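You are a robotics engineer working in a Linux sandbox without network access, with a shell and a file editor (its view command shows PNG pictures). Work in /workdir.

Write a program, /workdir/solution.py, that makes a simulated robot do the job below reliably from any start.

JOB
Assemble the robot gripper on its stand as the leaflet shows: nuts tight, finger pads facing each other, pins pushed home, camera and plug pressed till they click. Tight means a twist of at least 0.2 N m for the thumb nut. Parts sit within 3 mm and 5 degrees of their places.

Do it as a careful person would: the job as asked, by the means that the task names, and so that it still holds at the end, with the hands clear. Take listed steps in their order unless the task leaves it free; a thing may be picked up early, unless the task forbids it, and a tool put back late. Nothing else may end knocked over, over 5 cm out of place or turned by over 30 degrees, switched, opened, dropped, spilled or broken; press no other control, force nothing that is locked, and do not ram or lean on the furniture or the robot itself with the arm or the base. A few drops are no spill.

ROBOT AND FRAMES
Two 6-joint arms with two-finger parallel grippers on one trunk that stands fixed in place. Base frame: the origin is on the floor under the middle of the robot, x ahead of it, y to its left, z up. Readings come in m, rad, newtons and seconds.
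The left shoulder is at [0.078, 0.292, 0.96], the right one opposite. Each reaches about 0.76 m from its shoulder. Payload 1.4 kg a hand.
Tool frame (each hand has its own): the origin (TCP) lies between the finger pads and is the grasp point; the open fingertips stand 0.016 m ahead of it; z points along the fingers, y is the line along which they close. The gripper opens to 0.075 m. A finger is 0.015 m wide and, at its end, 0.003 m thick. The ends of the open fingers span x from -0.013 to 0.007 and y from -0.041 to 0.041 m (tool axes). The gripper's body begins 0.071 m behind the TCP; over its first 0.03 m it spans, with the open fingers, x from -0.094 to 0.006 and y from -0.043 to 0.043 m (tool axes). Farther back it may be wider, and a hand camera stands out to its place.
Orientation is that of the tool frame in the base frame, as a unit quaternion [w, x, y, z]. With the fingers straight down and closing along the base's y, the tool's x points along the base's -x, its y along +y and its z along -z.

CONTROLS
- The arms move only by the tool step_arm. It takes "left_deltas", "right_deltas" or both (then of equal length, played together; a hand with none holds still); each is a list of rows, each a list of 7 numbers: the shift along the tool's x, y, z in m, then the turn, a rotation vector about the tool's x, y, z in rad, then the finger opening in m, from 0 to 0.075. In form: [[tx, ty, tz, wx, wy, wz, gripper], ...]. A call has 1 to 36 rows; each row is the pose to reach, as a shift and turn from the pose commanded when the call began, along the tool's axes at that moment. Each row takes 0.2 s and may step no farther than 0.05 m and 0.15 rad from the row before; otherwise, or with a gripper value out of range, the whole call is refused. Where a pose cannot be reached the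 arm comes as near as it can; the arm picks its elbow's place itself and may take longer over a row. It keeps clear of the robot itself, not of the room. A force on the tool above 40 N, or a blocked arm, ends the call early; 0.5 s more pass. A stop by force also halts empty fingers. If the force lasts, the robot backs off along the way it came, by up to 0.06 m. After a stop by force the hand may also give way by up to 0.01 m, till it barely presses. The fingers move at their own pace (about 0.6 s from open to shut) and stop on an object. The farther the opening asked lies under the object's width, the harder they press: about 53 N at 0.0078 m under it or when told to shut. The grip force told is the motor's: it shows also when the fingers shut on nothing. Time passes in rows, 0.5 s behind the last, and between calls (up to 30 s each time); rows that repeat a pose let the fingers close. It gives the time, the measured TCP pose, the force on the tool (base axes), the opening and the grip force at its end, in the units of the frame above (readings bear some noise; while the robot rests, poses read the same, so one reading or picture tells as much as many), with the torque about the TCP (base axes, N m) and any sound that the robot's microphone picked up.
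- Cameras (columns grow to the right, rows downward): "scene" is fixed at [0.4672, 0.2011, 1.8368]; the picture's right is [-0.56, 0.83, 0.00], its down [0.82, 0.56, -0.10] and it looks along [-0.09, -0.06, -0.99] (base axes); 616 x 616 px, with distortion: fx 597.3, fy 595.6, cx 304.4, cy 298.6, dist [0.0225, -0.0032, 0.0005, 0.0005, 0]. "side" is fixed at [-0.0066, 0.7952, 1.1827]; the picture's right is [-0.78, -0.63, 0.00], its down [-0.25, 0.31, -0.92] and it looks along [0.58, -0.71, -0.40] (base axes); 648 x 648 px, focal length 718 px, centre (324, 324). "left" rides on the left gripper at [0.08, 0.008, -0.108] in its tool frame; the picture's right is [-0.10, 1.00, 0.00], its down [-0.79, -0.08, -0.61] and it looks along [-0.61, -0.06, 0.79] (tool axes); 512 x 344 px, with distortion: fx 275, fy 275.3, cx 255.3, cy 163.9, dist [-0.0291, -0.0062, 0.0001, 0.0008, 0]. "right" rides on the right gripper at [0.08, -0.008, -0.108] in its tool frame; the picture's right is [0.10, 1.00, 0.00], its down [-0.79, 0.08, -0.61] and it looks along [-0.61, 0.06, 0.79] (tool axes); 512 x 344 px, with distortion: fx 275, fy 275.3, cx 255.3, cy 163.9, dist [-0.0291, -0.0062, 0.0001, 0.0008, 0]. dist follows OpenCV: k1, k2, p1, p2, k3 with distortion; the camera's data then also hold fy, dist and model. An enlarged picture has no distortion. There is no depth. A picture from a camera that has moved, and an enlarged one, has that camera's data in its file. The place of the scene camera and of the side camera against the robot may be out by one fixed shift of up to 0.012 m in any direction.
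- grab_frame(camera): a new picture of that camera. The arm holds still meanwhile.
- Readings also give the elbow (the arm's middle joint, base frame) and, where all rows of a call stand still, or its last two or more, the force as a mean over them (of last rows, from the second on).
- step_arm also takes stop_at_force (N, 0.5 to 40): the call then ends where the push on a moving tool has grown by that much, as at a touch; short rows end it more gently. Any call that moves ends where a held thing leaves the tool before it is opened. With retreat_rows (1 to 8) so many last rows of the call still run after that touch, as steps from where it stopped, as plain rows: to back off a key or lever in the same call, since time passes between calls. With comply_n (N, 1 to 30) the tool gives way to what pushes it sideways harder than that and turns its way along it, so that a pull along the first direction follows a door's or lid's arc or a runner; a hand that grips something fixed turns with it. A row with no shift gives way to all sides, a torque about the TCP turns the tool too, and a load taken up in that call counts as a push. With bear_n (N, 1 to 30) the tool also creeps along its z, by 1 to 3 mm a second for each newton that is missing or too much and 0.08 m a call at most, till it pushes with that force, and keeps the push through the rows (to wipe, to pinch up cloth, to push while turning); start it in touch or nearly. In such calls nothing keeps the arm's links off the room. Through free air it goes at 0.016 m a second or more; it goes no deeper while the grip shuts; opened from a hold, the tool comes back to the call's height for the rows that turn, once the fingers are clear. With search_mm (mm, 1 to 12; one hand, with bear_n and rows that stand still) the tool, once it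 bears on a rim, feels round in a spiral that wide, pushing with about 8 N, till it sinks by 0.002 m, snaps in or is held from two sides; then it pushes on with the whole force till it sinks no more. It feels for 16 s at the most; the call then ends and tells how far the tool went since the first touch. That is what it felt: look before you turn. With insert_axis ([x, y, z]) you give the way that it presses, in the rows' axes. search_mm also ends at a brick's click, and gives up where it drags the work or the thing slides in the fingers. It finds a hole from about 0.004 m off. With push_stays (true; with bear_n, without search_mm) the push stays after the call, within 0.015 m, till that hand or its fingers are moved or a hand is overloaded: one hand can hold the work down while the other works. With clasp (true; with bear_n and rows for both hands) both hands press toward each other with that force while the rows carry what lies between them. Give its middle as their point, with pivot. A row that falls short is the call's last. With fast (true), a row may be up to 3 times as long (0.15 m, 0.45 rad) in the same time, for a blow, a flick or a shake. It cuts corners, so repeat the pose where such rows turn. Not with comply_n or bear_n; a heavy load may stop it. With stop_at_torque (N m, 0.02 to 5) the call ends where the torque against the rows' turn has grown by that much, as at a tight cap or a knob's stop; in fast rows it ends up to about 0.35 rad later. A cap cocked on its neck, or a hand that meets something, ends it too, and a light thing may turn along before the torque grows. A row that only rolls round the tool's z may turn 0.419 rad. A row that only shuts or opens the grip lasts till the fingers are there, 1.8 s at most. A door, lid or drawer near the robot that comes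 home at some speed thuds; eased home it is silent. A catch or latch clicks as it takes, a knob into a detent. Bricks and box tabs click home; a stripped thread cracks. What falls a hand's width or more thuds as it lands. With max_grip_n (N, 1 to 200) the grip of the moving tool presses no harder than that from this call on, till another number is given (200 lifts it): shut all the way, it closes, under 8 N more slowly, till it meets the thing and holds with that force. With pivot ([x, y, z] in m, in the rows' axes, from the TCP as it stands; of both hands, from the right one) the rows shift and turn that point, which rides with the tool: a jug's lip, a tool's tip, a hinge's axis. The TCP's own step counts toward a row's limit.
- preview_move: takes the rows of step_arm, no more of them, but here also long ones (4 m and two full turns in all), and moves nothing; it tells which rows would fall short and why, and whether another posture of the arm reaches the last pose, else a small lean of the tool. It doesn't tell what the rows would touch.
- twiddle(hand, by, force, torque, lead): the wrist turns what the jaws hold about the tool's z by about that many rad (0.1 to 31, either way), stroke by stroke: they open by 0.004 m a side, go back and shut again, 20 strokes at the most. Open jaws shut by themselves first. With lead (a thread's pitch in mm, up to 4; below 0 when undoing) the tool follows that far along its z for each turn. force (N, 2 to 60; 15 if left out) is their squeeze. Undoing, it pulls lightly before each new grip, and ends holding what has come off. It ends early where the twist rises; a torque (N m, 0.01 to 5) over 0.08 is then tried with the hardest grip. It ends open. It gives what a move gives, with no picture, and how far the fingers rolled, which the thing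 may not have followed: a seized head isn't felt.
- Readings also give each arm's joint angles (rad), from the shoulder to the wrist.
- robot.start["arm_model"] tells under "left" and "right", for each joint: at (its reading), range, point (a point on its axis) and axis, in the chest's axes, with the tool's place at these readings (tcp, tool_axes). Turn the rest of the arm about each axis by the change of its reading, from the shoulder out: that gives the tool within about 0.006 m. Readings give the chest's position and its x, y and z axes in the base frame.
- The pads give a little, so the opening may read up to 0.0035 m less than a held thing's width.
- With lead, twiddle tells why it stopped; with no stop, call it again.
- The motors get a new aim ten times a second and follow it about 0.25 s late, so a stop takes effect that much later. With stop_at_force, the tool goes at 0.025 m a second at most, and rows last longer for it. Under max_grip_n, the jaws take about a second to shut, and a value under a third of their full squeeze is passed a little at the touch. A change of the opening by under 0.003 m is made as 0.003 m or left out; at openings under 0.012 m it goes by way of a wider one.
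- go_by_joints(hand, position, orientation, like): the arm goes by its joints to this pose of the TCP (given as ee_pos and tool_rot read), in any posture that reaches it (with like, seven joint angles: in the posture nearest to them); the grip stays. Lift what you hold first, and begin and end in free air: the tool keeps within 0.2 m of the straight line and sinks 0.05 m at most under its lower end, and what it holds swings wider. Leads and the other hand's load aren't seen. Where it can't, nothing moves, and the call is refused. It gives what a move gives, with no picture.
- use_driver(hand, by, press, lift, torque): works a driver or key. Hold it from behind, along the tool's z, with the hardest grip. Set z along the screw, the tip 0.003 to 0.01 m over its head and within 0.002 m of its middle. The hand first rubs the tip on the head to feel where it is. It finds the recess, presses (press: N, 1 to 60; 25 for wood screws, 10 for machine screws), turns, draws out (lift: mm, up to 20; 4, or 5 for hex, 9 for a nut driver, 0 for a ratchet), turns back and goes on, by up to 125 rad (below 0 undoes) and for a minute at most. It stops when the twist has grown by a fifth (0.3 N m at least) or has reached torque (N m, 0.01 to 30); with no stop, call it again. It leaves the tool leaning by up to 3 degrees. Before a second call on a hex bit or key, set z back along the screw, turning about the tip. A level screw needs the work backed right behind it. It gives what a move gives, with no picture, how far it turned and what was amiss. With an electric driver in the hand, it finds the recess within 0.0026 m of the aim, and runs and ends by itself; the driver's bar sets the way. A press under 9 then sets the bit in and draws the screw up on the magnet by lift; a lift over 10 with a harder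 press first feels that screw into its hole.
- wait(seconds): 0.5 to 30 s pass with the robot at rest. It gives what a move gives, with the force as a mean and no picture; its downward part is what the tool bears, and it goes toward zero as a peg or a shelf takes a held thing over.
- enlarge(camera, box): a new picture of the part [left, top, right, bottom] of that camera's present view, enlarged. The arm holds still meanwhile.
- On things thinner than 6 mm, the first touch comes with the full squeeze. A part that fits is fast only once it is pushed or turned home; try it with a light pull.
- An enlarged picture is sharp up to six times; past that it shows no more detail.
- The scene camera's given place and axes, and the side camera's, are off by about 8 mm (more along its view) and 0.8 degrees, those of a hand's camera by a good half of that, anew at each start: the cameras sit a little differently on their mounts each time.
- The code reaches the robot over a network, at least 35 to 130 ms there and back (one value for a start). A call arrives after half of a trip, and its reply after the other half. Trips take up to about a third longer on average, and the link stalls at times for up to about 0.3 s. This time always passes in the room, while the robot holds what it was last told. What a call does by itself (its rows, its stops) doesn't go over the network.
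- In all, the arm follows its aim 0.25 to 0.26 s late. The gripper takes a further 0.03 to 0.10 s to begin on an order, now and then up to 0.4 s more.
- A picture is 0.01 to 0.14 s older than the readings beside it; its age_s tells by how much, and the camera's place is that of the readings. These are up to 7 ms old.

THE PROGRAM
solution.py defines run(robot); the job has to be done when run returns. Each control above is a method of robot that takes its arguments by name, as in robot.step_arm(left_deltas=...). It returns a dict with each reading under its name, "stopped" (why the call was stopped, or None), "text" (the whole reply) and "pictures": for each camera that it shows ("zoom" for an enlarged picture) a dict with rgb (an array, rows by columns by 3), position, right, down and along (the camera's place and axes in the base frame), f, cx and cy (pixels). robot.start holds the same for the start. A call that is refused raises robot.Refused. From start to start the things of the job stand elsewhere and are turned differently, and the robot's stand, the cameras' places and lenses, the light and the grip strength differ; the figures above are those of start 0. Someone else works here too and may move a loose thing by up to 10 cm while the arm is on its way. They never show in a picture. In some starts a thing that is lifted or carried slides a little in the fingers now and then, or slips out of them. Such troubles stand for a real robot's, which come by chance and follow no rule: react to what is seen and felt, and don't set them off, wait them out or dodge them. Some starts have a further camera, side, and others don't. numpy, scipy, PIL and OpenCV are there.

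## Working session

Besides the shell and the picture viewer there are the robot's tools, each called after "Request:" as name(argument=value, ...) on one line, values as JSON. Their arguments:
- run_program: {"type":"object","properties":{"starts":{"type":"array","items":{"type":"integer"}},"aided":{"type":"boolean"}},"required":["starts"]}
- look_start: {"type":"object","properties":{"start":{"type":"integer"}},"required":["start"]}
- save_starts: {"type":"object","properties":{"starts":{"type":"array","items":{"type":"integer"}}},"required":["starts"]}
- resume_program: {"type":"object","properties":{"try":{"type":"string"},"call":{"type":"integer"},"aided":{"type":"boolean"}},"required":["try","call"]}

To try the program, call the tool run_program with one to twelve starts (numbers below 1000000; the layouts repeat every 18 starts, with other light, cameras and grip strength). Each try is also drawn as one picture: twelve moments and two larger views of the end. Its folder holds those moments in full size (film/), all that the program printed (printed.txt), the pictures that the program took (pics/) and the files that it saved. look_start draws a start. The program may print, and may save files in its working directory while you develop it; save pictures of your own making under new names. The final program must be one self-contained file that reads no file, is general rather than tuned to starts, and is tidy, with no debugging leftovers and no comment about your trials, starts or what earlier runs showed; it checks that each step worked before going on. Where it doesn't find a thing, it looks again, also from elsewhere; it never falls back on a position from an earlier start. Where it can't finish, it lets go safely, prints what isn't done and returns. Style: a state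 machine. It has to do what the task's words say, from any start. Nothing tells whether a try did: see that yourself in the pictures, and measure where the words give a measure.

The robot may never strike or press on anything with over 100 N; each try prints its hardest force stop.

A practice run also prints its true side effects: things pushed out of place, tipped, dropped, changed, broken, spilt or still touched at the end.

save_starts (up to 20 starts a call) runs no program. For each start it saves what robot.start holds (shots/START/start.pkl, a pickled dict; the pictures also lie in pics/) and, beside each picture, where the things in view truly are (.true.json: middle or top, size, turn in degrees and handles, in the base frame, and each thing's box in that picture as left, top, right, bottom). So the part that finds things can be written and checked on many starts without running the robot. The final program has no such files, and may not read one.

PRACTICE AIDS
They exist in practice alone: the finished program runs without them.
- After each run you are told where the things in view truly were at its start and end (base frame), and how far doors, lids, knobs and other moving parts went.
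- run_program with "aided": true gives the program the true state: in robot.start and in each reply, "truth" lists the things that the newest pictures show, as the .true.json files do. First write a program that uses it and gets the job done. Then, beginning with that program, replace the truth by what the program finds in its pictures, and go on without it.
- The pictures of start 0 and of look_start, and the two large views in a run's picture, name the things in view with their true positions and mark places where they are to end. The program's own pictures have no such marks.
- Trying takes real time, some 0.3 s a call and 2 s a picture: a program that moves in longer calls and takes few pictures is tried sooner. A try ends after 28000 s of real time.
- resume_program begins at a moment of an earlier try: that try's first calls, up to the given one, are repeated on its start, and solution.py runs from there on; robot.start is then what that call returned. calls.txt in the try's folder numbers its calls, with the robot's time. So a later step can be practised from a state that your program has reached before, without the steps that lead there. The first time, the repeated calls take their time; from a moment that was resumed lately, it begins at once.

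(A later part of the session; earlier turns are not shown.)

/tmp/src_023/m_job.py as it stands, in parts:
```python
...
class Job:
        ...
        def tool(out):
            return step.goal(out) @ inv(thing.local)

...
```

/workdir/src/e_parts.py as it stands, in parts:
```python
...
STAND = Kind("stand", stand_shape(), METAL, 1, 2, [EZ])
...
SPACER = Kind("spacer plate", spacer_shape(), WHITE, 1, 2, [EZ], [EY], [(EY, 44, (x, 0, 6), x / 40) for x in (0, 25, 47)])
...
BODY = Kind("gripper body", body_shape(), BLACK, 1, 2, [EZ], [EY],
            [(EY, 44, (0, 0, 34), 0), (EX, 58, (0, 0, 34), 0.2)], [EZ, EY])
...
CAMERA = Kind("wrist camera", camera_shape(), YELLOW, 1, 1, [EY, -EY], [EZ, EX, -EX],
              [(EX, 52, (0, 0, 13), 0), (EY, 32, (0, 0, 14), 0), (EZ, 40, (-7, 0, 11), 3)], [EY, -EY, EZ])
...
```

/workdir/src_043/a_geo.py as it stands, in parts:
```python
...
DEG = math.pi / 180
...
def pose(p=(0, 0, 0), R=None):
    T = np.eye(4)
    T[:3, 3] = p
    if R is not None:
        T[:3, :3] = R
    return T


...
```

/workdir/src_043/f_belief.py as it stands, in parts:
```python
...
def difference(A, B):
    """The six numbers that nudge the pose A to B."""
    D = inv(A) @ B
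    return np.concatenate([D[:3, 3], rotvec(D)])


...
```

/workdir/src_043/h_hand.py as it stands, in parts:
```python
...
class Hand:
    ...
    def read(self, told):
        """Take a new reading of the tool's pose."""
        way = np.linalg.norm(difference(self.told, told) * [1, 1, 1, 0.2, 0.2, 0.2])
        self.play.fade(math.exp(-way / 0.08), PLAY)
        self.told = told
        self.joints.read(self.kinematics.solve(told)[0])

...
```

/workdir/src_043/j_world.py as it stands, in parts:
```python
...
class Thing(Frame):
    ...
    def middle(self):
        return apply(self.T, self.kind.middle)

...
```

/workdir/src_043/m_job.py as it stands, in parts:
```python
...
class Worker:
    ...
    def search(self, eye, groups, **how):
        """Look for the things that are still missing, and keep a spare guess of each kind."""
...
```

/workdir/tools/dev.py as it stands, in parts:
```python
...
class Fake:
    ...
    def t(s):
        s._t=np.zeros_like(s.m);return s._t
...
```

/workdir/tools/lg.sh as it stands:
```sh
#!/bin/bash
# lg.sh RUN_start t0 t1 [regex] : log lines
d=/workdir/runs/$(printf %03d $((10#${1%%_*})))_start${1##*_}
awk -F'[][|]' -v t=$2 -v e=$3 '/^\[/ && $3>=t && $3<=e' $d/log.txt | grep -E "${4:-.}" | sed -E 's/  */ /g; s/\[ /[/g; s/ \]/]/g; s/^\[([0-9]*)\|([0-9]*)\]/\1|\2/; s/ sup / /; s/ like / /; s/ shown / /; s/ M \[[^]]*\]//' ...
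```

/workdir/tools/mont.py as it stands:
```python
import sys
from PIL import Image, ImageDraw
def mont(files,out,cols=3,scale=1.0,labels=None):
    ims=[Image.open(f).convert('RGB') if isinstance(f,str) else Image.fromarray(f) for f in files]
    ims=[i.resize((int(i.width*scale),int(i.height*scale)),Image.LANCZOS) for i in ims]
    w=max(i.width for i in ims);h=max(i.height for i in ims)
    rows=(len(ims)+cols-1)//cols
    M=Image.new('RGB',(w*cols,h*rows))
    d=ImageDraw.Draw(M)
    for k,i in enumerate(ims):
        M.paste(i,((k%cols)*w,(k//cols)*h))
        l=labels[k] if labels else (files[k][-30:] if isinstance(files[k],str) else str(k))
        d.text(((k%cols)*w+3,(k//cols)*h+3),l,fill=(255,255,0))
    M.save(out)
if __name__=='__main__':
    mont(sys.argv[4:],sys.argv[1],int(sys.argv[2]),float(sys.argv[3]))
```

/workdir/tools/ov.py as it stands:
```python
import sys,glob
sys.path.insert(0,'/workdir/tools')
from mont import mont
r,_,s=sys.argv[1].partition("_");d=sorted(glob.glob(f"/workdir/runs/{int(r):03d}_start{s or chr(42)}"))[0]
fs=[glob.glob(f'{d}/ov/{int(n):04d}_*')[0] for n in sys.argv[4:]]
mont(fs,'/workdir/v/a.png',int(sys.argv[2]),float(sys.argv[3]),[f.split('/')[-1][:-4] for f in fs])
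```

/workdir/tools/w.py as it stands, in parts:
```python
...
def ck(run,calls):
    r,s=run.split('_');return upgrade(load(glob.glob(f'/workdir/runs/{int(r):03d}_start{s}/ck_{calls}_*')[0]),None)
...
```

```bash
cd /workdir; export OMP_NUM_THREADS=1; for s in 144 148 151 153 156 157 158 160 161 145 147 154; do echo "== $s"; grep -E "DROP" runs/047_start$s/log.txt | sed -E 's/ +/ /g' | cut -c1-100 | head -14; done
```

```text
== 144
[237|360] DROP padded finger row 3 of 20 at [0.377 0.159 0.802]
[320|533] DROP spacer plate row 11 of 14 at [0.41 0.13 0.918]
[426|686] DROP camera bracket row 0 of 17 at [ 0.364 -0.046 0.753]
[536|840] DROP gripper body row 2 of 28 at [0.404 0.258 0.842]
[1357|2218] DROP thumb nut row 11 of 19 at [ 0.447 -0.051 0.86 ]
== 148
[372|689] DROP camera bracket row 13 of 18 at [0.466 0.072 0.858]
[1115|2710] DROP padded finger row 1 of 13 at [0.384 0.243 0.803]
[1255|2918] DROP padded finger row 6 of 7 at [0.468 0.079 0.901]
== 151
[226|400] DROP wrist camera row 5 of 13 at [0.55 0.067 0.834]
[776|1693] DROP spacer plate row 4 of 8 at [0.467 0.103 0.877]
== 153
[333|631] DROP spacer plate row 3 of 10 at [0.487 0.029 0.807]
[420|800] DROP padded finger row 15 of 19 at [ 0.416 -0.422 0.855]
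[585|1066] DROP gripper body row 8 of 11 at [ 0.509 -0.103 0.875]
[820|1737] DROP thumb nut row 3 of 17 at [ 0.411 -0.06 0.816]
[901|1864] DROP thumb nut row 12 of 17 at [ 0.511 -0.08 0.91 ]
== 156
[243|361] DROP spacer plate row 10 of 29 at [0.43 0.196 0.813]
[473|743] DROP camera bracket row 9 of 16 at [ 0.455 -0.06 0.854]
[563|873] DROP gripper body row 14 of 31 at [0.478 0.186 0.856]
[650|1077] DROP thumb nut row 5 of 10 at [0.488 0.15 0.863]
[747|1266] DROP thumb nut row 6 of 7 at [0.563 0.142 0.851]
[1002|2151] DROP padded finger row 0 of 1 at [0.484 0.307 0.788]
[1043|2282] DROP padded finger row 3 of 6 at [0.467 0.28 0.813]
== 157
[252|412] DROP gripper body row 7 of 29 at [0.393 0.212 0.865]
[315|528] DROP spacer plate row 7 of 29 at [0.409 0.239 0.815]
[1256|2584] DROP camera bracket row 7 of 20 at [ 0.332 -0.101 0.753]
[1612|3189] DROP thumb nut row 7 of 9 at [0.48 0.115 0.897]
[1683|3378] DROP thumb nut row 12 of 15 at [ 0.369 -0.082 0.828]
[2456|4961] DROP padded finger row 9 of 13 at [0.459 0.031 0.915]
== 158
[197|320] DROP spacer plate row 2 of 9 at [0.373 0.253 0.825]
[341|522] DROP gripper body row 4 of 9 at [0.449 0.219 0.872]
[527|883] DROP thumb nut row 4 of 6 at [0.499 0.185 0.872]
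== 160
[222|367] DROP padded finger row 10 of 13 at [0.388 0.029 0.811]
[286|868] DROP wrist camera row 6 of 29 at [0.414 0.006 0.859]
[912|2195] DROP spacer plate row 9 of 11 at [ 0.522 -0.042 0.863]
[1334|2946] DROP thumb nut row 5 of 15 at [ 0.437 -0.015 0.821]
[1582|3397] DROP padded finger row 11 of 12 at [ 0.522 -0.026 0.917]
== 161
[219|315] DROP spacer plate row 9 of 14 at [ 0.397 -0.021 0.843]
[335|555] DROP padded finger row 12 of 29 at [ 0.41 -0.174 0.837]
[777|1729] DROP link plug row 4 of 16 at [ 0.45 -0.258 0.789]
[1648|3425] DROP lock pin row 13 of 31 at [ 0.331 -0.225 0.816]
[1740|3546] DROP padded finger row 13 of 22 at [ 0.443 -0.169 0.886]
[2071|3994] DROP lock pin row 10 of 38 at [ 0.335 -0.2 0.819]
== 145
[267|544] DROP spacer plate row 9 of 11 at [0.468 0.049 0.847]
[379|687] DROP camera bracket row 7 of 8 at [ 0.449 -0.034 0.831]
[713|1435] DROP thumb nut row 7 of 9 at [0.454 0.085 0.884]
[805|1588] DROP thumb nut row 10 of 19 at [0.365 0.165 0.763]
[1296|2525] DROP wrist camera row 3 of 12 at [0.53 0.064 0.866]
[1630|2994] DROP link plug row 8 of 33 at [ 0.537 -0.273 0.867]
== 147
[514|1067] DROP thumb nut row 15 of 17 at [ 0.375 -0.066 0.803]
[936|1904] DROP lock pin row 4 of 12 at [ 0.544 -0.157 0.836]
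[1095|2156] DROP wrist camera row 0 of 23 at [0.399 0.132 0.773]
[1247|2414] DROP link plug row 16 of 20 at [ 0.438 -0.023 0.913]
== 154
[197|361] DROP spacer plate row 3 of 9 at [0.363 0.153 0.858]
[947|1921] DROP wrist camera row 15 of 15 at [0.408 0.183 0.767]
[1099|2168] DROP link plug row 8 of 26 at [ 0.451 -0.086 0.863]
```

```bash
cd /workdir; export OMP_NUM_THREADS=1; W=170 tools/lg.sh 47_151 390 2200 'STATE|PLAN|DROP|MISHAP|cand|examine' | awk 'NR<=12 || NR>60' | head -90; ls runs/047_start151/*.png runs/047_start151/film | head -30
```

```text
224|395 STATE carry
225|396 examine wrist camera 0.35 sur 1 0.35 [-0.1 -0. 0.1 -0. 0.1 -0.1]
225|396 STATE set_down
226|400 DROP wrist camera row 5 of 13 at [0.55 0.067 0.834]
229|403 MISHAP the wrist camera has left the hand 
229|403 STATE recover
231|405 STATE choose
239|415 STATE find
246|435 cand scene camera 0.41 [0.634 0.066]
251|443 examine wrist camera 0.05 sur 0 0.11 [12.3 3.3 6.8 81.7 -44. -43.8]
264|475 cand left 
265|497 cand left 
687|1555 cand left 
693|1568 cand left 
702|1586 cand right 
706|1597 cand right 
710|1610 cand right 
710|1610 STATE choose
719|1620 PLAN spacer plate left 2.6 True take [0.008 -0.17 -0.985] leave [-0.002 -0.174 -0.985] [0.532 0.058 0.762]
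719|1620 STATE take
727|1631 examine spacer plate 0.98 sur 21 0.99 [-0.3 0.1 0.2 0.4 -0.3 0.]
735|1638 STATE back_off
737|1641 examine spacer plate 0.98 sur 1 0.98 [-0.1 0.1 0.2 0.3 0.1 -0.]
737|1641 STATE choose
746|1652 PLAN spacer plate left 2.5 True take [0.011 -0.496 -0.868] leave [-0.003 -0.5 -0.866] [0.532 0.058 0.762]
746|1652 STATE take
752|1663 examine spacer plate 0.91 sur 3 0.93 [0.4 0. 0.1 0.1 0.1 -0.]
763|1673 STATE carry
764|1675 examine spacer plate 0.65 sur 112 0.44 [17.5 -3.3 -11.7 -0.7 -5.4 1.5]
764|1675 STATE bring
766|1679 examine spacer plate 0.39 sur 1 0.39 [-0.4 0.1 0.3 0. 0.1 -0.]
766|1679 STATE enter
768|1682 examine spacer plate 0.38 sur 0 0.38 [0.1 -0. -0.1 0. -0. 0.]
774|1689 STATE withdraw
775|1691 STATE put_back
775|1691 STATE set_down
776|1693 DROP spacer plate row 4 of 8 at [0.467 0.103 0.877]
779|1696 MISHAP the spacer plate has left the hand 
779|1696 STATE recover
781|1698 STATE choose
790|1710 cand scene nut 0.67 [0.468 0.107]
795|1715 STATE find
798|1727 cand scene plate 0.75 [0.445 0.112]
804|1737 examine spacer plate 0.53 sur 9 0.88 [-1.6 3.3 0.1 -146.4 0.6 -1.8]
805|1739 STATE choose
813|1787 PLAN gripper body left 4.4 False take [0.005 0.003 -1.] leave [0. 0. -1.] [0.434 0.277 0.72]
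813|1787 STATE take
819|1805 examine gripper body 0.62 sur 15 0.75 [0.2 -0.2 1.1 0.1 0.2 -0.1]
831|1817 STATE carry
832|1818 examine gripper body 0.25 sur 5 0.25 [-0.4 0.7 0.2 -0.7 0.2 0.1]
832|1818 STATE set_down
834|1824 examine gripper body 0.26 sur 49 0.26 [-7.3 -0.9 4.7 -2.9 3.1 2.2]
842|1834 examine gripper body 0.81 sur 3 0.81 [-0. -0. 0.1 0. 0. 180.]
843|1835 STATE choose
853|1877 PLAN thumb nut left 6.6 False take [0. -0. -1.] leave [0. 0. -1.] [0.373 0.047 0.72]
853|1877 STATE take
859|1893 examine thumb nut 0.59 sur 1 0.61 [0.1 -0. -0.1 0.1 -0. 8.1]
869|1904 STATE carry
870|1905 examine thumb nut 0.10 sur 1 0.11 [0.2 -0.5 0.1 -3.2 0. 0.]
870|1905 STATE set_down
872|1909 examine thumb nut 0.09 sur 1 0.09 [0.2 2. -2.9 -2.4 0. 0.]
881|1919 examine thumb nut 0.66 sur 2 0.67 [-0.1 0. -0.1 0.1 0.1 80.2]
882|1920 STATE choose
893|1934 cand scene plate 0.89 [0.426 0.109]
894|1939 PLAN spacer plate left 2.6 True take [-0.014 0.173 -0.985] leave [-0.002 -0.174 -0.985] [0.532 0.058 0.762]
894|1939 STATE take
900|1949 examine spacer plate 0.98 sur 1 0.98 [0.2 -0. 0.2 -0.2 0.1 0.]
910|1959 STATE back_off
912|1961 examine spacer plate 0.98 sur 1 0.98 [0. -0. 0.1 -0.1 -0. -0.]
912|1962 STATE choose
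921|1974 PLAN spacer plate left 3.1 True take [0.01 -0.176 -0.984] leave [-0.002 -0.174 -0.985] [0.532 0.058 0.762]
921|1974 STATE take
927|1985 examine spacer plate 0.98 sur 1 0.98 [-0.1 -0. -0.1 -0.1 -0.2 0.]
935|1993 STATE back_off
937|1996 examine spacer plate 0.97 sur 0 0.97 [0. -0. -0. -0.1 0.1 -0.]
937|1996 STATE choose
946|2008 PLAN spacer plate left 3.3 True take [0.022 -0.338 -0.941] leave [-0.002 -0.343 -0.94] [0.532 0.058 0.762]
946|2008 STATE take
952|2019 examine spacer plate 0.84 sur 5 0.90 [0.6 -0. 0.2 -0.1 0.2 0.]
965|2031 STATE back_off
967|2033 examine spacer plate 0.90 sur 1 0.90 [0.1 -0. 0.1 -0. -0. -0.]
967|2033 STATE choose
972|2041 cand scene 
979|2051 PLAN spacer plate left 3.2 True take [0.001 -0.005 -1.] leave [-0.001 -0.001 -1.] [0.532 0.058 0.762]
979|2051 STATE take
985|2058 examine spacer plate 0.94 sur 3 0.97 [0.3 0. 0.4 0. 0. 0.1]
994|2066 STATE back_off
996|2068 examine spacer plate 0.97 sur 0 0.97 [0. 0. 0.2 0.1 -0.2 -0.]
996|2068 STATE choose
1004|2079 PLAN spacer plate left 3.4 True take [0.036 -0.504 -0.863] leave [-0.003 -0.5 -0.866] [0.532 0.058 0.762]
runs/047_start151/film.png

runs/047_start151/film:
00_0s.png
01_29s.png
02_102s.png
03_136s.png
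04_209s.png
05_298s.png
06_443s.png
07_591s.png
08_670s.png
09_763s.png
10_866s.png
11_978s.png
```

```bash
cd /workdir; export OMP_NUM_THREADS=1; W=200 tools/lg.sh 47_151 1939 1962; W=200 tools/lg.sh 47_151 1620 1641 'mv|servo|STATE'
```

```text
894|1939 PLAN spacer plate left 2.6 True take [-0.014 0.173 -0.985] leave [-0.002 -0.174 -0.985] [0.532 0.058 0.762]
894|1939 STATE take
894|1939 route 2 0.5
895|1943 mv l 12 [-63. 46.2 -34.3 -6.7 9.5 86.1 75.] F [5.5, -3.7, 0.2] o 74.9 0.1 
897|1945 fit#407 left jaws 0.27 0.00 258 sur 2 z1.5 d [-0.1 0.1 0.4 0.1 0.1 -0.2] sd 0.6 0.3
898|1946 fit#408 left stand0 0.74 0.72 498 sur 1 z1.4 d [-0. 0.1 -0.3 -0. 0.1 -0.1] sd 0.9 0.2
899|1947 fit#409 left nut6 0.66 0.99 84 sur 2 z5.5 d [-0.6 -0.2 -0.1 -0. 0.2 -1.] sd 1.0 3.2
900|1949 examine spacer plate 0.98 sur 1 0.98 [0.2 -0. 0.2 -0.2 0.1 0.]
900|1949 fit#410 left plate12 0.98 1.00 296 sur 1 z1.8 d [0.2 0.3 0.4 0. 0.2 -0.1] sd 0.8 0.8
901|1950 mv l 3 [4.3 -1. 56.9 -0. 0.3 -0.4 75.] F [-0.9, -0.3, 1.3] o 74.9 0.1 
902|1951 fit#411 left plate12 0.97 0.97 332 sur 1 z1.5 d [-0.3 -1.1 0.1 -0.2 -0.1 -0.1] sd 0.8 0.6
902|1951 servo [-1.6 3. 0.7 -0.4 0. -0.1]
903|1952 mv l 1 [-4.9 2.2 -0.9 -0.5 -0.2 -0.1 75.] F [-2.6, 1.6, 0.1] o 74.9 0.1 
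904|1953 fit#412 left plate12 0.95 0.96 328 sur 11 z1.5 d [0.1 0.2 0.6 0. -0.1 -0.1] sd 0.5 0.5
904|1953 servo [0.5 -0.8 -2.2 -0.1 -0.2 0.]
905|1954 mv l 3 [3.1 -2. 21.9 0.5 -0.1 -0. 75.] F [1.7, -0.4, -0.1] o 74.9 0.2 
906|1954 fit#413 left plate12 0.88 0.84 334 sur 6 z1.3 d [0.2 -1.6 0.3 -0.2 0. 0.1] sd 0.6 0.4
906|1954 servo [0.5 1.9 3.1 -0.2 -0.2 0.1]
907|1955 mv l 1 [0.9 1.1 3.2 -0. -0.1 -0. 75.] F [2.4, -2.6, -0.3] o 74.9 0.1 
908|1957 fit#414 left plate12 0.86 0.83 336 sur 1 z1.3 d [-0.4 -0.8 0.3 -0.2 0. -0.1] sd 0.4 0.4
908|1957 servo [-0.6 0.5 0.1 -0.1 -0.2 0.1]
909|1957 mv l 3 [0.2 -0.2 -0.7 0.1 0.1 -0. 0.] F [1.28, -0.63, -0.32] o 0.0 45.6 
910|1959 mv l 3 [0. 0. 0. 0. 0. 0. 75.] F [-0.39, 0.21, -0.01] o 74.9 0.0 
910|1959 STATE back_off
911|1960 mv l 8 [-3.3 0.6 -75.5 -0.5 -0.5 -0. 75.] F [-0.7, 1.9, 0.0] o 74.9 0.1 
912|1961 examine spacer plate 0.98 sur 1 0.98 [0. -0. 0.1 -0.1 -0. -0.]
912|1961 fit#415 left plate12 0.98 1.00 314 sur 1 z1.7 d [-0.2 0.8 0.5 -0. 0.1 -0.1] sd 2.9 3.1
912|1962 STATE choose
719|1620 STATE take
720|1622 mv r 13 [103.8 -207.1 -95.8 11.4 11. 54.4 75.] F [1.5, 1.1, -1.0] o 74.9 0.0 
721|1624 mv l 9 [162. -17.8 -19.6 7.7 8. 66.9 75.] F [-1.2, 1.4, -3.2] o 74.9 0.2 
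722|1625 mv l 8 [-115.3 -151.2 219.9 -2.4 9.9 -58.2 75.] F [-1.6, 0.8, -0.3] o 74.9 0.0 
728|1632 mv l 3 [-0.4 2.2 55.8 -0.1 0.6 0.1 75.] F [0.4, 0.4, 2.2] o 74.9 0.0 
729|1633 servo [-0.3 0.7 -0.1 -0.1 0.3 0.]
730|1634 mv l 3 [-0.7 1.1 20.9 -0.1 0.1 0. 75.] F [-0.1, -0.1, 1.7] o 74.9 0.0 
731|1635 servo [1.2 1.2 3.9 -0.1 0.2 -0.]
732|1635 mv l 1 [0.6 0.6 3.2 -0. 0. -0. 75.] F [-1.5, 1.0, 2.2] o 74.9 0.1 
733|1636 servo [-0.4 -0.2 -0.2 -0. 0.2 -0.]
734|1637 mv l 3 [-0.5 -0.3 0. 0. -0.2 0. 0.] F [-0.49, 0.45, 0.22] o 0.0 43.6 
735|1638 mv l 3 [-0.1 -0.9 -0.3 0.3 0. 0. 75.] F [0.45, 0.02, -0.05] o 74.6 0.0 
735|1638 STATE back_off
736|1640 mv l 8 [-1.9 -3.8 -74.8 0.6 0.2 0. 75.] F [-1.9, -1.4, -2.3] o 74.6 0.0 
737|1641 STATE choose
```

View /workdir/runs/047_start151/film.png

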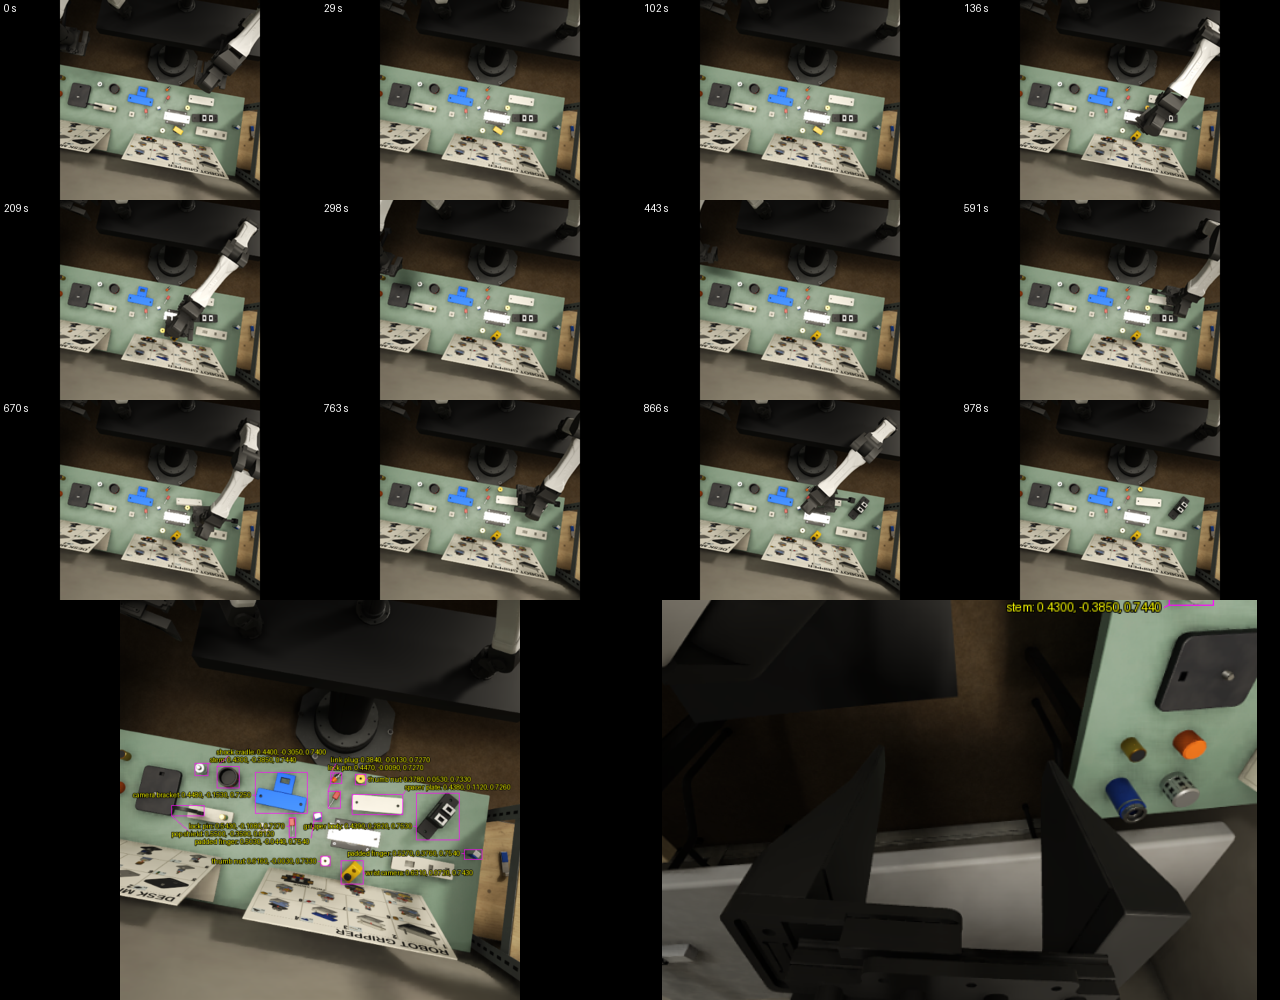

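```bash
cd /workdir; export OMP_NUM_THREADS=1; W=140 tools/lg.sh 47_151 0 2000 'jaws' | head -30; cat > /tmp/a.py <<'E'
exec(open('/workdir/tools/w.py').read())
for c in (184,231,710,737,882,1317):
    try: job=ck('47_151',c)
    except Exception as e: print(c,e); continue
    w=job.world
    for h in w.hands: print(c,h.name,'off', (h.joints.errors[:6] / DEG).round(2), 'tool', (difference(pose(), h.tool.local) *[1e3,1e3,1e3,57,57,57]).round(1), 'cam', (difference(h.mount, h.camera.local)*[1e3,1e3,1e3,57,57,57]).round(1))
    print([(t.kind.name.split()[-1],t.middle.round(3).tolist(),round(t.trust,2)) for t in w.things if t.kind in (SPACER,STAND,BODY,CAMERA)])
E
python3 /tmp/a.py; cat src/h_hand.py
```

```text
110|189 fit#16 left jaws 0.44 0.00 258 sur 18 z1.0 d [-2. 3.9 15.5 -0. 0.6 -0.2] sd 6.5 0.6
127|208 fit#31 left jaws 0.39 0.00 258 sur 2 z1.5 d [0.1 -0.1 0.4 0.1 0.1 -0.3] sd 0.7 0.5
139|223 fit#41 left jaws 0.39 0.00 258 sur 3 z1.5 d [0. 0.1 0.4 0.1 0.1 -0.3] sd 0.7 0.4
149|237 fit#49 right jaws 0.93 0.00 258 sur 3 z1.0 d [-1.6 3.3 3. -0.3 -0. 0.2] sd 6.5 0.6
165|253 fit#64 right jaws 0.88 0.00 258 sur 1 z1.4 d [-0.1 0.1 0.3 0.1 0. 0.2] sd 0.5 0.4
176|265 fit#73 right jaws 0.80 0.00 258 sur 1 z1.4 d [-0. 0. 0.2 0. 0.1 0.1] sd 0.3 0.3
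200|373 fit#94 left jaws 0.34 0.00 258 sur 2 z1.5 d [-0.2 0. 0.5 0.1 0.1 -0.2] sd 0.7 0.4
724|1628 fit#293 left jaws 0.40 0.00 258 sur 4 z1.5 d [-0.2 0.2 0.4 0.1 0.1 -0.3] sd 0.6 0.3
749|1660 fit#313 left jaws 0.15 0.00 258 sur 2 z1.5 d [-0.3 0.2 0.3 0. 0. -0.1] sd 0.6 0.3
816|1802 fit#355 left jaws 0.37 0.00 258 sur 3 z1.5 d [-0. 0.1 0.1 0.1 0.1 -0.3] sd 0.6 0.3
856|1890 fit#380 left jaws 0.09 0.00 258 sur 5 z1.8 d [-0.4 0.3 -0.1 0. -0. 0.1] sd 0.6 0.3
897|1945 fit#407 left jaws 0.27 0.00 258 sur 2 z1.5 d [-0.1 0.1 0.4 0.1 0.1 -0.2] sd 0.6 0.3
924|1983 fit#426 left jaws 0.39 0.00 258 sur 3 z1.5 d [-0.2 0.1 0.3 0.1 0.1 -0.3] sd 0.6 0.3
184 left off [ 0.05 -2.09 -0.08  2.61 -0.99  0.82] tool [-3.4 -1.4 11.1 -0.2  0.5  0.1] cam [ -4.6   8.3 -10.4   0.2   0.    0.2]
184 right off [ 0.07 -0.03  0.87  3.26  0.18 -1.  ] tool [-0.   0.1  0.5  0.1  0.1 -0. ] cam [-3.4  0.7 -3.9 -0.  -0.  -0.4]
[('stand', [0.532, 0.058, 0.762], 1.3), ('body', [0.506, 0.213, 0.753], 0.67), ('plate', [0.413, 0.178, 0.726], np.float64(1.37)), ('camera', [0.596, 0.077, 0.736], 2.08)]
231 left off [ 0.04 -1.88  0.62  1.76 -1.19  0.59] tool [-3.8 -1.6 10.2 -0.2  0.4  0.1] cam [ -4.7   8.2 -10.5   0.1   0.1   0.2]
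231 right off [ 0.08  0.03  0.76  3.34  0.19 -1.02] tool [-0.   0.1  0.5  0.1  0.1 -0. ] cam [-3.4  0.7 -3.9 -0.  -0.  -0.4]
[('stand', [0.532, 0.058, 0.762], 1.3), ('body', [0.506, 0.213, 0.753], 0.67), ('plate', [0.413, 0.178, 0.726], np.float64(1.37))]
710 left off [-0.01 -0.14  0.19  1.19 -0.74  0.37] tool [-7.2 -3.9 15.7 -0.1  0.4  0.2] cam [-4.4  7.5 -9.  -0.1 -0.1  0.2]
710 right off [-0.05  0.42  0.71  3.29 -0.01 -1.18] tool [-0.3 -0.1  0.3  0.1  0.1  0. ] cam [-3.4  0.6 -3.9 -0.  -0.  -0.4]
[('stand', [0.532, 0.058, 0.762], 1.3), ('body', [0.506, 0.213, 0.753], np.float64(2.77)), ('plate', [0.413, 0.178, 0.726], np.float64(3.82))]
737 left off [-0.01 -0.08  0.19  1.33 -0.68  0.44] tool [-8.5 -4.3 13.8 -0.1  0.4  0.2] cam [-4.3  7.2 -8.7 -0.3 -0.2  0.2]
737 right off [-0.05  0.43  0.7   3.3  -0.01 -1.18] tool [-0.3 -0.2  0.2  0.1  0.1  0. ] cam [-3.4  0.6 -3.9 -0.  -0.  -0.4]
[('stand', [0.532, 0.058, 0.762], 1.3), ('body', [0.506, 0.213, 0.753], np.float64(2.68)), ('plate', [0.413, 0.177, 0.726], np.float64(6.5))]
882 left off [-0.01  0.    0.48  1.04 -0.63  0.26] tool [-8.8 -4.3 14.9 -0.2  0.3  0.2] cam [-4.6  7.2 -8.6 -0.3 -0.1  0.1]
882 right off [-0.05  0.44  0.68  3.3  -0.01 -1.18] tool [-0.3 -0.2  0.2  0.1  0.1  0. ] cam [-3.4  0.6 -3.9 -0.  -0.  -0.4]
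[('stand', [0.532, 0.058, 0.762], 1.3), ('body', [0.436, 0.282, 0.753], np.float64(3.33)), ('plate', [0.436, 0.111, 0.739], np.float64(1.32))]
1317 left off [-0.01  0.08  0.45  0.85 -0.61  0.43] tool [-8.9 -4.4 15.7 -0.1  0.4  0.2] cam [-4.5  7.  -8.8 -0.4 -0.2  0.2]
1317 right off [-0.05  0.45  0.66  3.33 -0.   -1.18] tool [-0.3 -0.2  0.1  0.1  0.1  0. ] cam [-3.4  0.6 -3.9 -0.  -0.  -0.4]
[('stand', [0.532, 0.058, 0.762], 1.3), ('body', [0.437, 0.281, 0.754], np.float64(3.33)), ('plate', [0.435, 0.11, 0.726], np.float64(39.06))]


# ---------------------------------------------------------------- the hands

OPEN = 0.075
TIP = 14.4
JAW_LEVELS = np.array([(TIP, -4.0, 2.8), (-0.8, -16.6, 5.3), (-13.9, -25, 7.5), (-30.6, -35.6, 14.5),
                       (-45, -90, 20.5), (-70, -94, 25)])
PLAY = spread(0.45, 0.09)
FRICTION = np.array([2.2, 7, 3, 3, 3.5, 2.8]) * 1e-3
STIFFNESS = np.array([80, 80, 80, 10, 10, 10.0])
ASTRAY = np.array([0.025, 0.025, 0.025, 0.06, 0.06, 0.12])
WRIST = 2.4


def jaw_corners(z):
    """The corners (mm) of a shut jaw's section at the tool's z."""
    far, thick = (np.interp(-z, -JAW_LEVELS[:, 0], JAW_LEVELS[:, k]) for k in (1, 2))
    return np.array([(far, 0, z), (6.6, 0, z), (6.6, thick, z), (far, thick, z)])


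def round_about(corners, step):
    """Points every `step` or so along a closed outline."""
    return np.vstack([np.linspace(a, b, int(np.linalg.norm(b - a) / step) + 1, endpoint=False)
                      for a, b in zip(corners, np.roll(corners, -1, 0))])


def block(x, y, z):
    return np.array([(a, b, c) for a in x for b in y for c in z], float)


class Gripper:
    """The gripper in its tool frame: as balls to keep clear with, as solids that hide things, and as an outline."""

    def __init__(self):
        levels = [(TIP, 3.5), (10, 4), (6, 4), (1, 5), (-4, 5), (-9, 5), (-14, 5), (-20, 6), (-26, 6), (-32, 7),
                  (-38, 8), (-45, 9), (-54, 11), (-63, 11)]
        self.jaw = np.vstack([round_about(jaw_corners(z), step) for z, step in levels]) * MM
        plate = np.vstack([round_about(block((-90, 3), (-44, 44), [z])[[0, 1, 3, 2]], 13) for z in (-74, -94)])
        floor = block(np.linspace(-77, -10, 6), np.linspace(-31, 31, 6), [-74])
        more = [(-44, 0, z, 32) for z in (-115, -140, -166)] + [(x, 0, -116, 12) for x in (5, 25, 45, 65)]
        more += [(90, 0, -120, 24), (-1, 56, -80, 12), (-1, -56, -80, 12)]
        self.body = np.vstack([np.c_[plate, np.full(len(plate), 5)], np.c_[floor, np.full(len(floor), 5)], more]) * MM

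    def jaws(self, opening):
        jaw = self.jaw + EY * opening / 2
        return np.vstack([jaw, jaw * [1, -1, 1]])

    def balls(self, opening):
        return np.vstack([np.pad(self.jaws(opening), ((0, 0), (0, 1))), self.body])

    @staticmethod
    @functools.lru_cache(64)
    def solids(opening):
        pieces = [block((-94, 8), (-65, 65), (-64, -100)), block((-76, -12), (-32, 32), (-100, -200)),
                  block((0, 105), (-20, 20), (-125, -140))]
        for levels in ((TIP, -0.8, -13.9), (-13.9, -30.6), (-30.6, -45, -70)):
            corners = np.vstack([jaw_corners(z) for z in levels]) + EY * opening / 2 / MM
            pieces += [corners, corners * [1, -1, 1]]
        return [(N, far + MM, middle, radius + 2 * MM) for N, far, middle, radius in (hull(p * MM) for p in pieces)]

    @staticmethod
    @functools.lru_cache(8)
    def outline(opening):
        shape = Shape()
        for side in (np.array([1, 1, 1]), np.array([1, -1, 1])):
            inner = (np.array([(-35.6, 0, -30.6), (-16.6, 0, -0.8), (-4.2, 0, 13.2), (6.2, 0, 13.2)])
                     + EY * opening / 2 / MM) * side
            outer = (np.array([(6.5, 2.8, 13.6), (6.8, 7.5, -13.9), (7.1, 22.4, -50)]) + EY * opening / 2 / MM) * side
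            for a, b in zip(inner, inner[1:]):
                shape.line(a, b, EX - EZ, -EY * side + EZ - EX)
            for a, b in zip(outer, outer[1:]):
                shape.line(a, b, EX - EZ, EY * side)
        return shape


GRIPPER = Gripper()


class Mishap(Exception):
    """A move did not go as it should."""


class HeldBack(Mishap):
    """The hand has come up against something."""


class Hand:
    """One arm. It is told where its tool should truly be, and makes up for the errors that the belief knows of."""

    def __init__(self, robot, name, belief):
        model = robot.start["arm_model"][name]
        self.robot, self.name = robot, name
        self.side = 1 if name == "left" else -1
        self.kinematics = Kinematics(model, np.array(robot.start["chest position"]))
        A = adjoint(pose(self.kinematics.foot))
        self.base = Frame(belief, None, pose(), A @ spread([15, 15, 10], 1.2) @ A.T)
        self.joints = Joints(belief, self.base, self.kinematics)
        self.play = Frame(belief, self.joints, pose(), PLAY)
        self.tool = Frame(belief, self.play, pose(), spread([0.7, 0.7, 2], 0.2))
        self.told = pose(robot.start[name + "_ee_pos"], np.array(model["tool_axes"]).T)
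        self.mount = inv(self.told) @ Picture(robot.start["pictures"][name]).told
        self.camera = Frame(belief, self.tool, self.mount, spread([2.6, 2.8, 5.4], 0.35))
        self.joints.read(self.kinematics.solve(self.told)[0])
        self.reply, self.asked, self.held, self.moves, self.clicks = robot.start, OPEN, None, 0, 0
        self.aim, self.sag, self.lag = self.q, np.zeros(6), np.zeros(6)

    @property
    def q(self):
        return self.joints.q

    @property
    def opening(self):
        return self.reply[self.name + "_opening"]

    @property
    def force(self):
        return np.array(self.reply.get(self.name + "_mean force", self.reply[self.name + "_wrist_force"]))

    def read(self, told):
        """Take a new reading of the tool's pose."""
        way = np.linalg.norm(difference(self.told, told) * [1, 1, 1, 0.2, 0.2, 0.2])
        self.play.fade(math.exp(-way / 0.08), PLAY)
        self.told = told
        self.joints.read(self.kinematics.solve(told)[0])

    def take(self, reply):
        """Take in the robot's reply to a move: the readings, and the clicks that were heard."""
        w, *xyz = reply[self.name + "_tool_rot"]
        self.reply = reply
        self.moves += 1
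        heard = " ".join(line for line in reply["text"].splitlines() if line.startswith("heard"))
        self.clicks += heard.count("snap") + heard.count("click") - heard.count("pop")
        self.read(pose(reply[self.name + "_ee_pos"], Rotation.from_quat([*xyz, w]).as_matrix()))
        return reply

    def reach(self, T):
        """For many tool poses: roughly the joint readings there, and the room left within the arm's limits."""
        return self.kinematics.solve(inv(self.base.T) @ T, self.joints.errors[:6])

    def readings_for(self, T):
        """The joint readings at which the tool truly is at T."""
        true = q = self.kinematics.solve(inv(self.base.T) @ T @ inv(self.play.local @ self.tool.local))[0]
        for _ in range(3):
            q = true - self.joints.terms(q, self.joints.lag_at(q)) @ self.joints.errors
        return q

    def balls(self, q, opening, load=None, at=None):
        """For many joint readings: the middles and the radii of balls that cover the forearm, the hand and a load."""
        _, elbow, pitch, wrist, T = self.kinematics.frames(q + self.joints.errors[:6])
        T = T if at is None else inv(self.base.T) @ at
        local = GRIPPER.balls(opening)
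        if load is not None:
            local = np.vstack([local, np.c_[load, np.zeros(len(load))]])
        motor = np.cross(wrist - pitch, np.cross(EZ, (pitch - self.kinematics.foot) * [1, 1, 0]))
        motor /= np.linalg.norm(motor, axis=-1, keepdims=True)
        arm = [elbow + (pitch - elbow) * s for s in np.linspace(0, 1, 6)] + [wrist + motor * s for s in (-0.065, 0.04)]
        middles = np.concatenate([local[:, :3] @ T[:, :3, :3].transpose(0, 2, 1) + T[:, None, :3, 3], np.stack(arm, 1)], 1)
        return apply(self.base.T, middles), np.concatenate([local[:, 3], [0.057] * 6, [0.046] * 2])

    def solids(self):
        """What the arm hides, in the room's frame."""
        middles, radii = self.balls(self.q[None], self.opening)
        cube = block(*[(-1, 1)] * 3)
        pieces = [np.vstack([middles[0, k] + 0.73 * radii[k] * cube for k in ends]) for ends in ((-8, -3), (-3, -2, -1))]
        return [hull(piece) for piece in pieces] + moved(GRIPPER.solids(self.opening), self.tool.T)

    def send(self, aims, openings, **options):
        """Give the motors a row of aims (joint angles), with more between them where a step is too long."""
        rows, last = [], self.aim
        for aim, opening in zip(aims, np.broadcast_to(openings, len(aims))):
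            d = difference(*self.kinematics.frames(np.array([last, aim]))[-1])
            count = int(max(np.linalg.norm(d[:3]) / 0.046, np.linalg.norm(d[3:]) / 0.14)) + 1
            rows += [(q, float(np.clip(opening, 0, OPEN))) for q in np.linspace(last, aim, count + 1)[1:]]
            last = aim
        for k in range(0, len(rows), 36):
            part, openings = zip(*rows[k:k + 36])
            deltas = inv(self.kinematics.frames(self.aim)[-1]) @ self.kinematics.frames(np.array(part))[-1]
            deltas = [[*map(float, D[:3, 3]), *map(float, rotvec(D)), o] for D, o in zip(deltas, openings)]
            reply = self.robot.step_arm(**{self.name + "_deltas": deltas}, **options)
            short = "out of reach" in reply["text"]
            for aim in [] if reply["stopped"] or short else part[:-1]:
                self.joints.pass_by(aim - self.sag - self.lag)
            self.aim, self.asked = part[-1], openings[-1]
            if self.take(reply)["stopped"] or short:
                self.anchor()
                if not reply["stopped"]:
                    raise Mishap("the arm could not follow")
                break
        if self.held and self.asked == 0 and self.opening < 3 * MM:
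            raise Mishap(f"the {self.held.kind.name} has left the hand")
        return reply

    def anchor(self):
        """After a stop, or once the empty hand is far off it, the motors' aim is not known: set it to where the arm is."""
        self.aim = self.q
        position, like = self.told[:3, 3].tolist(), list(self.reply[self.name + "_joint angles"])
        with contextlib.suppress(self.robot.Refused):
            self.take(self.robot.go_by_joints(hand=self.name, position=position, orientation=quat(self.told), like=like))

    def pushing(self, force, point):
        """The wrench in the tool's frame for a force at a point of the room."""
        force, point = force @ self.tool.T[:3, :3], apply(inv(self.tool.T), point)
        return np.concatenate([force, np.cross(point, force)])

    def lever(self, q, T):
        """The lever that a push along the z of a pose has on the wrist, which bears no more than WRIST (N m)."""
        pitch = apply(inv(T) @ self.base.T, self.kinematics.frames(q + self.joints.errors[:6])[2])
        return np.linalg.norm(pitch[..., :2], axis=-1)

    def give(self, wrench):
        """How far the aim must lie beyond the joints for the tool to exert a force and torque (tool frame)."""
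        return self.kinematics.jacobian(self.q).T @ wrench / STIFFNESS

    def follow(self, postures, openings=None, push=None, **options):
        """Go through joint readings that lie a row apart, aiming off by the sag and the friction.

        In touch with something, `push` is the wrench to exert, or one for each row. Else the sag is learnt anew.
        """
        aims, begin, last = [], self.q, self.q
        self.lag = (self.aim - self.q - self.sag).clip(-FRICTION, FRICTION)
        for q, wrench in zip(postures, np.broadcast_to(0 if push is None else push, (len(postures), 6))):
            self.lag, last = (self.lag + 4 * (q - last)).clip(-FRICTION, FRICTION), q
            beyond = self.sag + self.lag + (self.give(wrench) if wrench.any() else 0)
            aims.append(np.clip(q + beyond, *self.kinematics.range.T))
        reply = self.send(aims, self.asked if openings is None else openings, **options)
        if reply["stopped"] and not options and not np.any(push):
            raise Mishap(reply["stopped"])
        if push is None and not reply["stopped"]:
            share = 0.4 + 0.6 * ramp(np.abs(postures[-1] - begin).max(), 0.03, 0.2)
            self.sag = (self.sag + share * (postures[-1] - self.q)).clip(-0.06, 0.06)
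            if not self.held and np.linalg.norm(difference(self.told, self.kinematics.frames(self.aim)[-1]) / ASTRAY) > 1:
                self.sag = self.sag.clip(-0.01, 0.01)
                self.anchor()
        return reply

    def spaced(self, corners, step=0.04):
        """Postures a row apart along straight lines in the joints' space."""
        out = []
        for a, b in zip(corners, corners[1:]):
            T = self.kinematics.frames(np.linspace(a, b, 9))[-1]
            size = np.array([difference(A, B) for A, B in zip(T, T[1:])]).reshape(8, 2, 3)
            count = int(8 * (np.linalg.norm(size, axis=2) / [step, 3.3 * step]).max()) + 1
            out.append(np.linspace(a, b, count + 1)[1:])
        return np.vstack(out)

    def line(self, *goals, step=0.02):
        """Postures that take the tool along straight lines through some poses."""
        poses = []
        for A, B in zip((self.tool.T,) + goals, goals):
            d = difference(A, B)
            count = int(max(np.linalg.norm(d[:3]) / step, np.linalg.norm(d[3:]) / 0.12)) + 1
            poses += [between(A, B, (k + 1) / count) for k in range(count)]
        return np.array([self.readings_for(T) for T in poses])

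    def go(self, *goals, step=0.02, **options):
        """Move the tool along straight lines through some poses."""
        return self.follow(self.line(*goals, step=step), **options)

    def grip(self, opening, **options):
        """Move the jaws while the arm stays where it is."""
        return self.follow(np.array([self.q] * 3), opening, **options)


def folded(swing):
    """Joint angles with the hand drawn in, high over the bench; the swing counts toward the other arm."""
    return np.array([swing, -0.48, 2.0, 1.46, math.pi / 2, 0.7])
```

```bash
cd /workdir; export OMP_NUM_THREADS=1; python3 tools/ov.py 47_151 2 1.2 16 31 49 293; cat > /tmp/a.py <<'E'
import glob,re,numpy as np
for d in sorted(glob.glob('/workdir/runs/0[34]*_start*')):
    try: L=[l for l in open(d+'/log.txt') if ' jaws sup' in l]
    except: continue
    out=[]
    for h in ('left','right'):
        S=[l for l in L if f' {h} jaws' in l]
        if len(S)<3 or 'sd 6' not in S[0]: continue
        sup=[float(re.search(r'sup ([\d.]+)',l)[1]) for l in S]
        dd=np.array(re.search(r' d \[([^\]]*)\]',S[0])[1].split(),float)
        out.append((h,sup[:3],round(float(np.median(sup)),2),dd[:3].tolist()))
    for o in out:
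        if min(o[1])<0.6 or o[2]<0.6 or abs(o[3][2])>9: print(d.split('/')[-1],o)
E
python3 /tmp/a.py
```

```text
034_start3 ('right', [0.89, 0.89, 0.85], 0.81, [5.9, 2.1, -11.5])
038_start47 ('right', [0.92, 0.84, 0.93], 0.87, [-4.6, 0.6, 11.0])
038_start53 ('left', [0.92, 0.82, 0.92], 0.87, [-5.2, 0.7, 9.9])
043_start123 ('right', [0.89, 0.92, 0.85], 0.83, [3.8, 2.1, -11.9])
047_start151 ('left', [0.44, 0.39, 0.39], 0.34, [-2.0, 3.9, 15.5])
047_start161 ('left', [0.94, 0.94, 0.95], 0.8, [-2.8, 7.9, 9.2])
```

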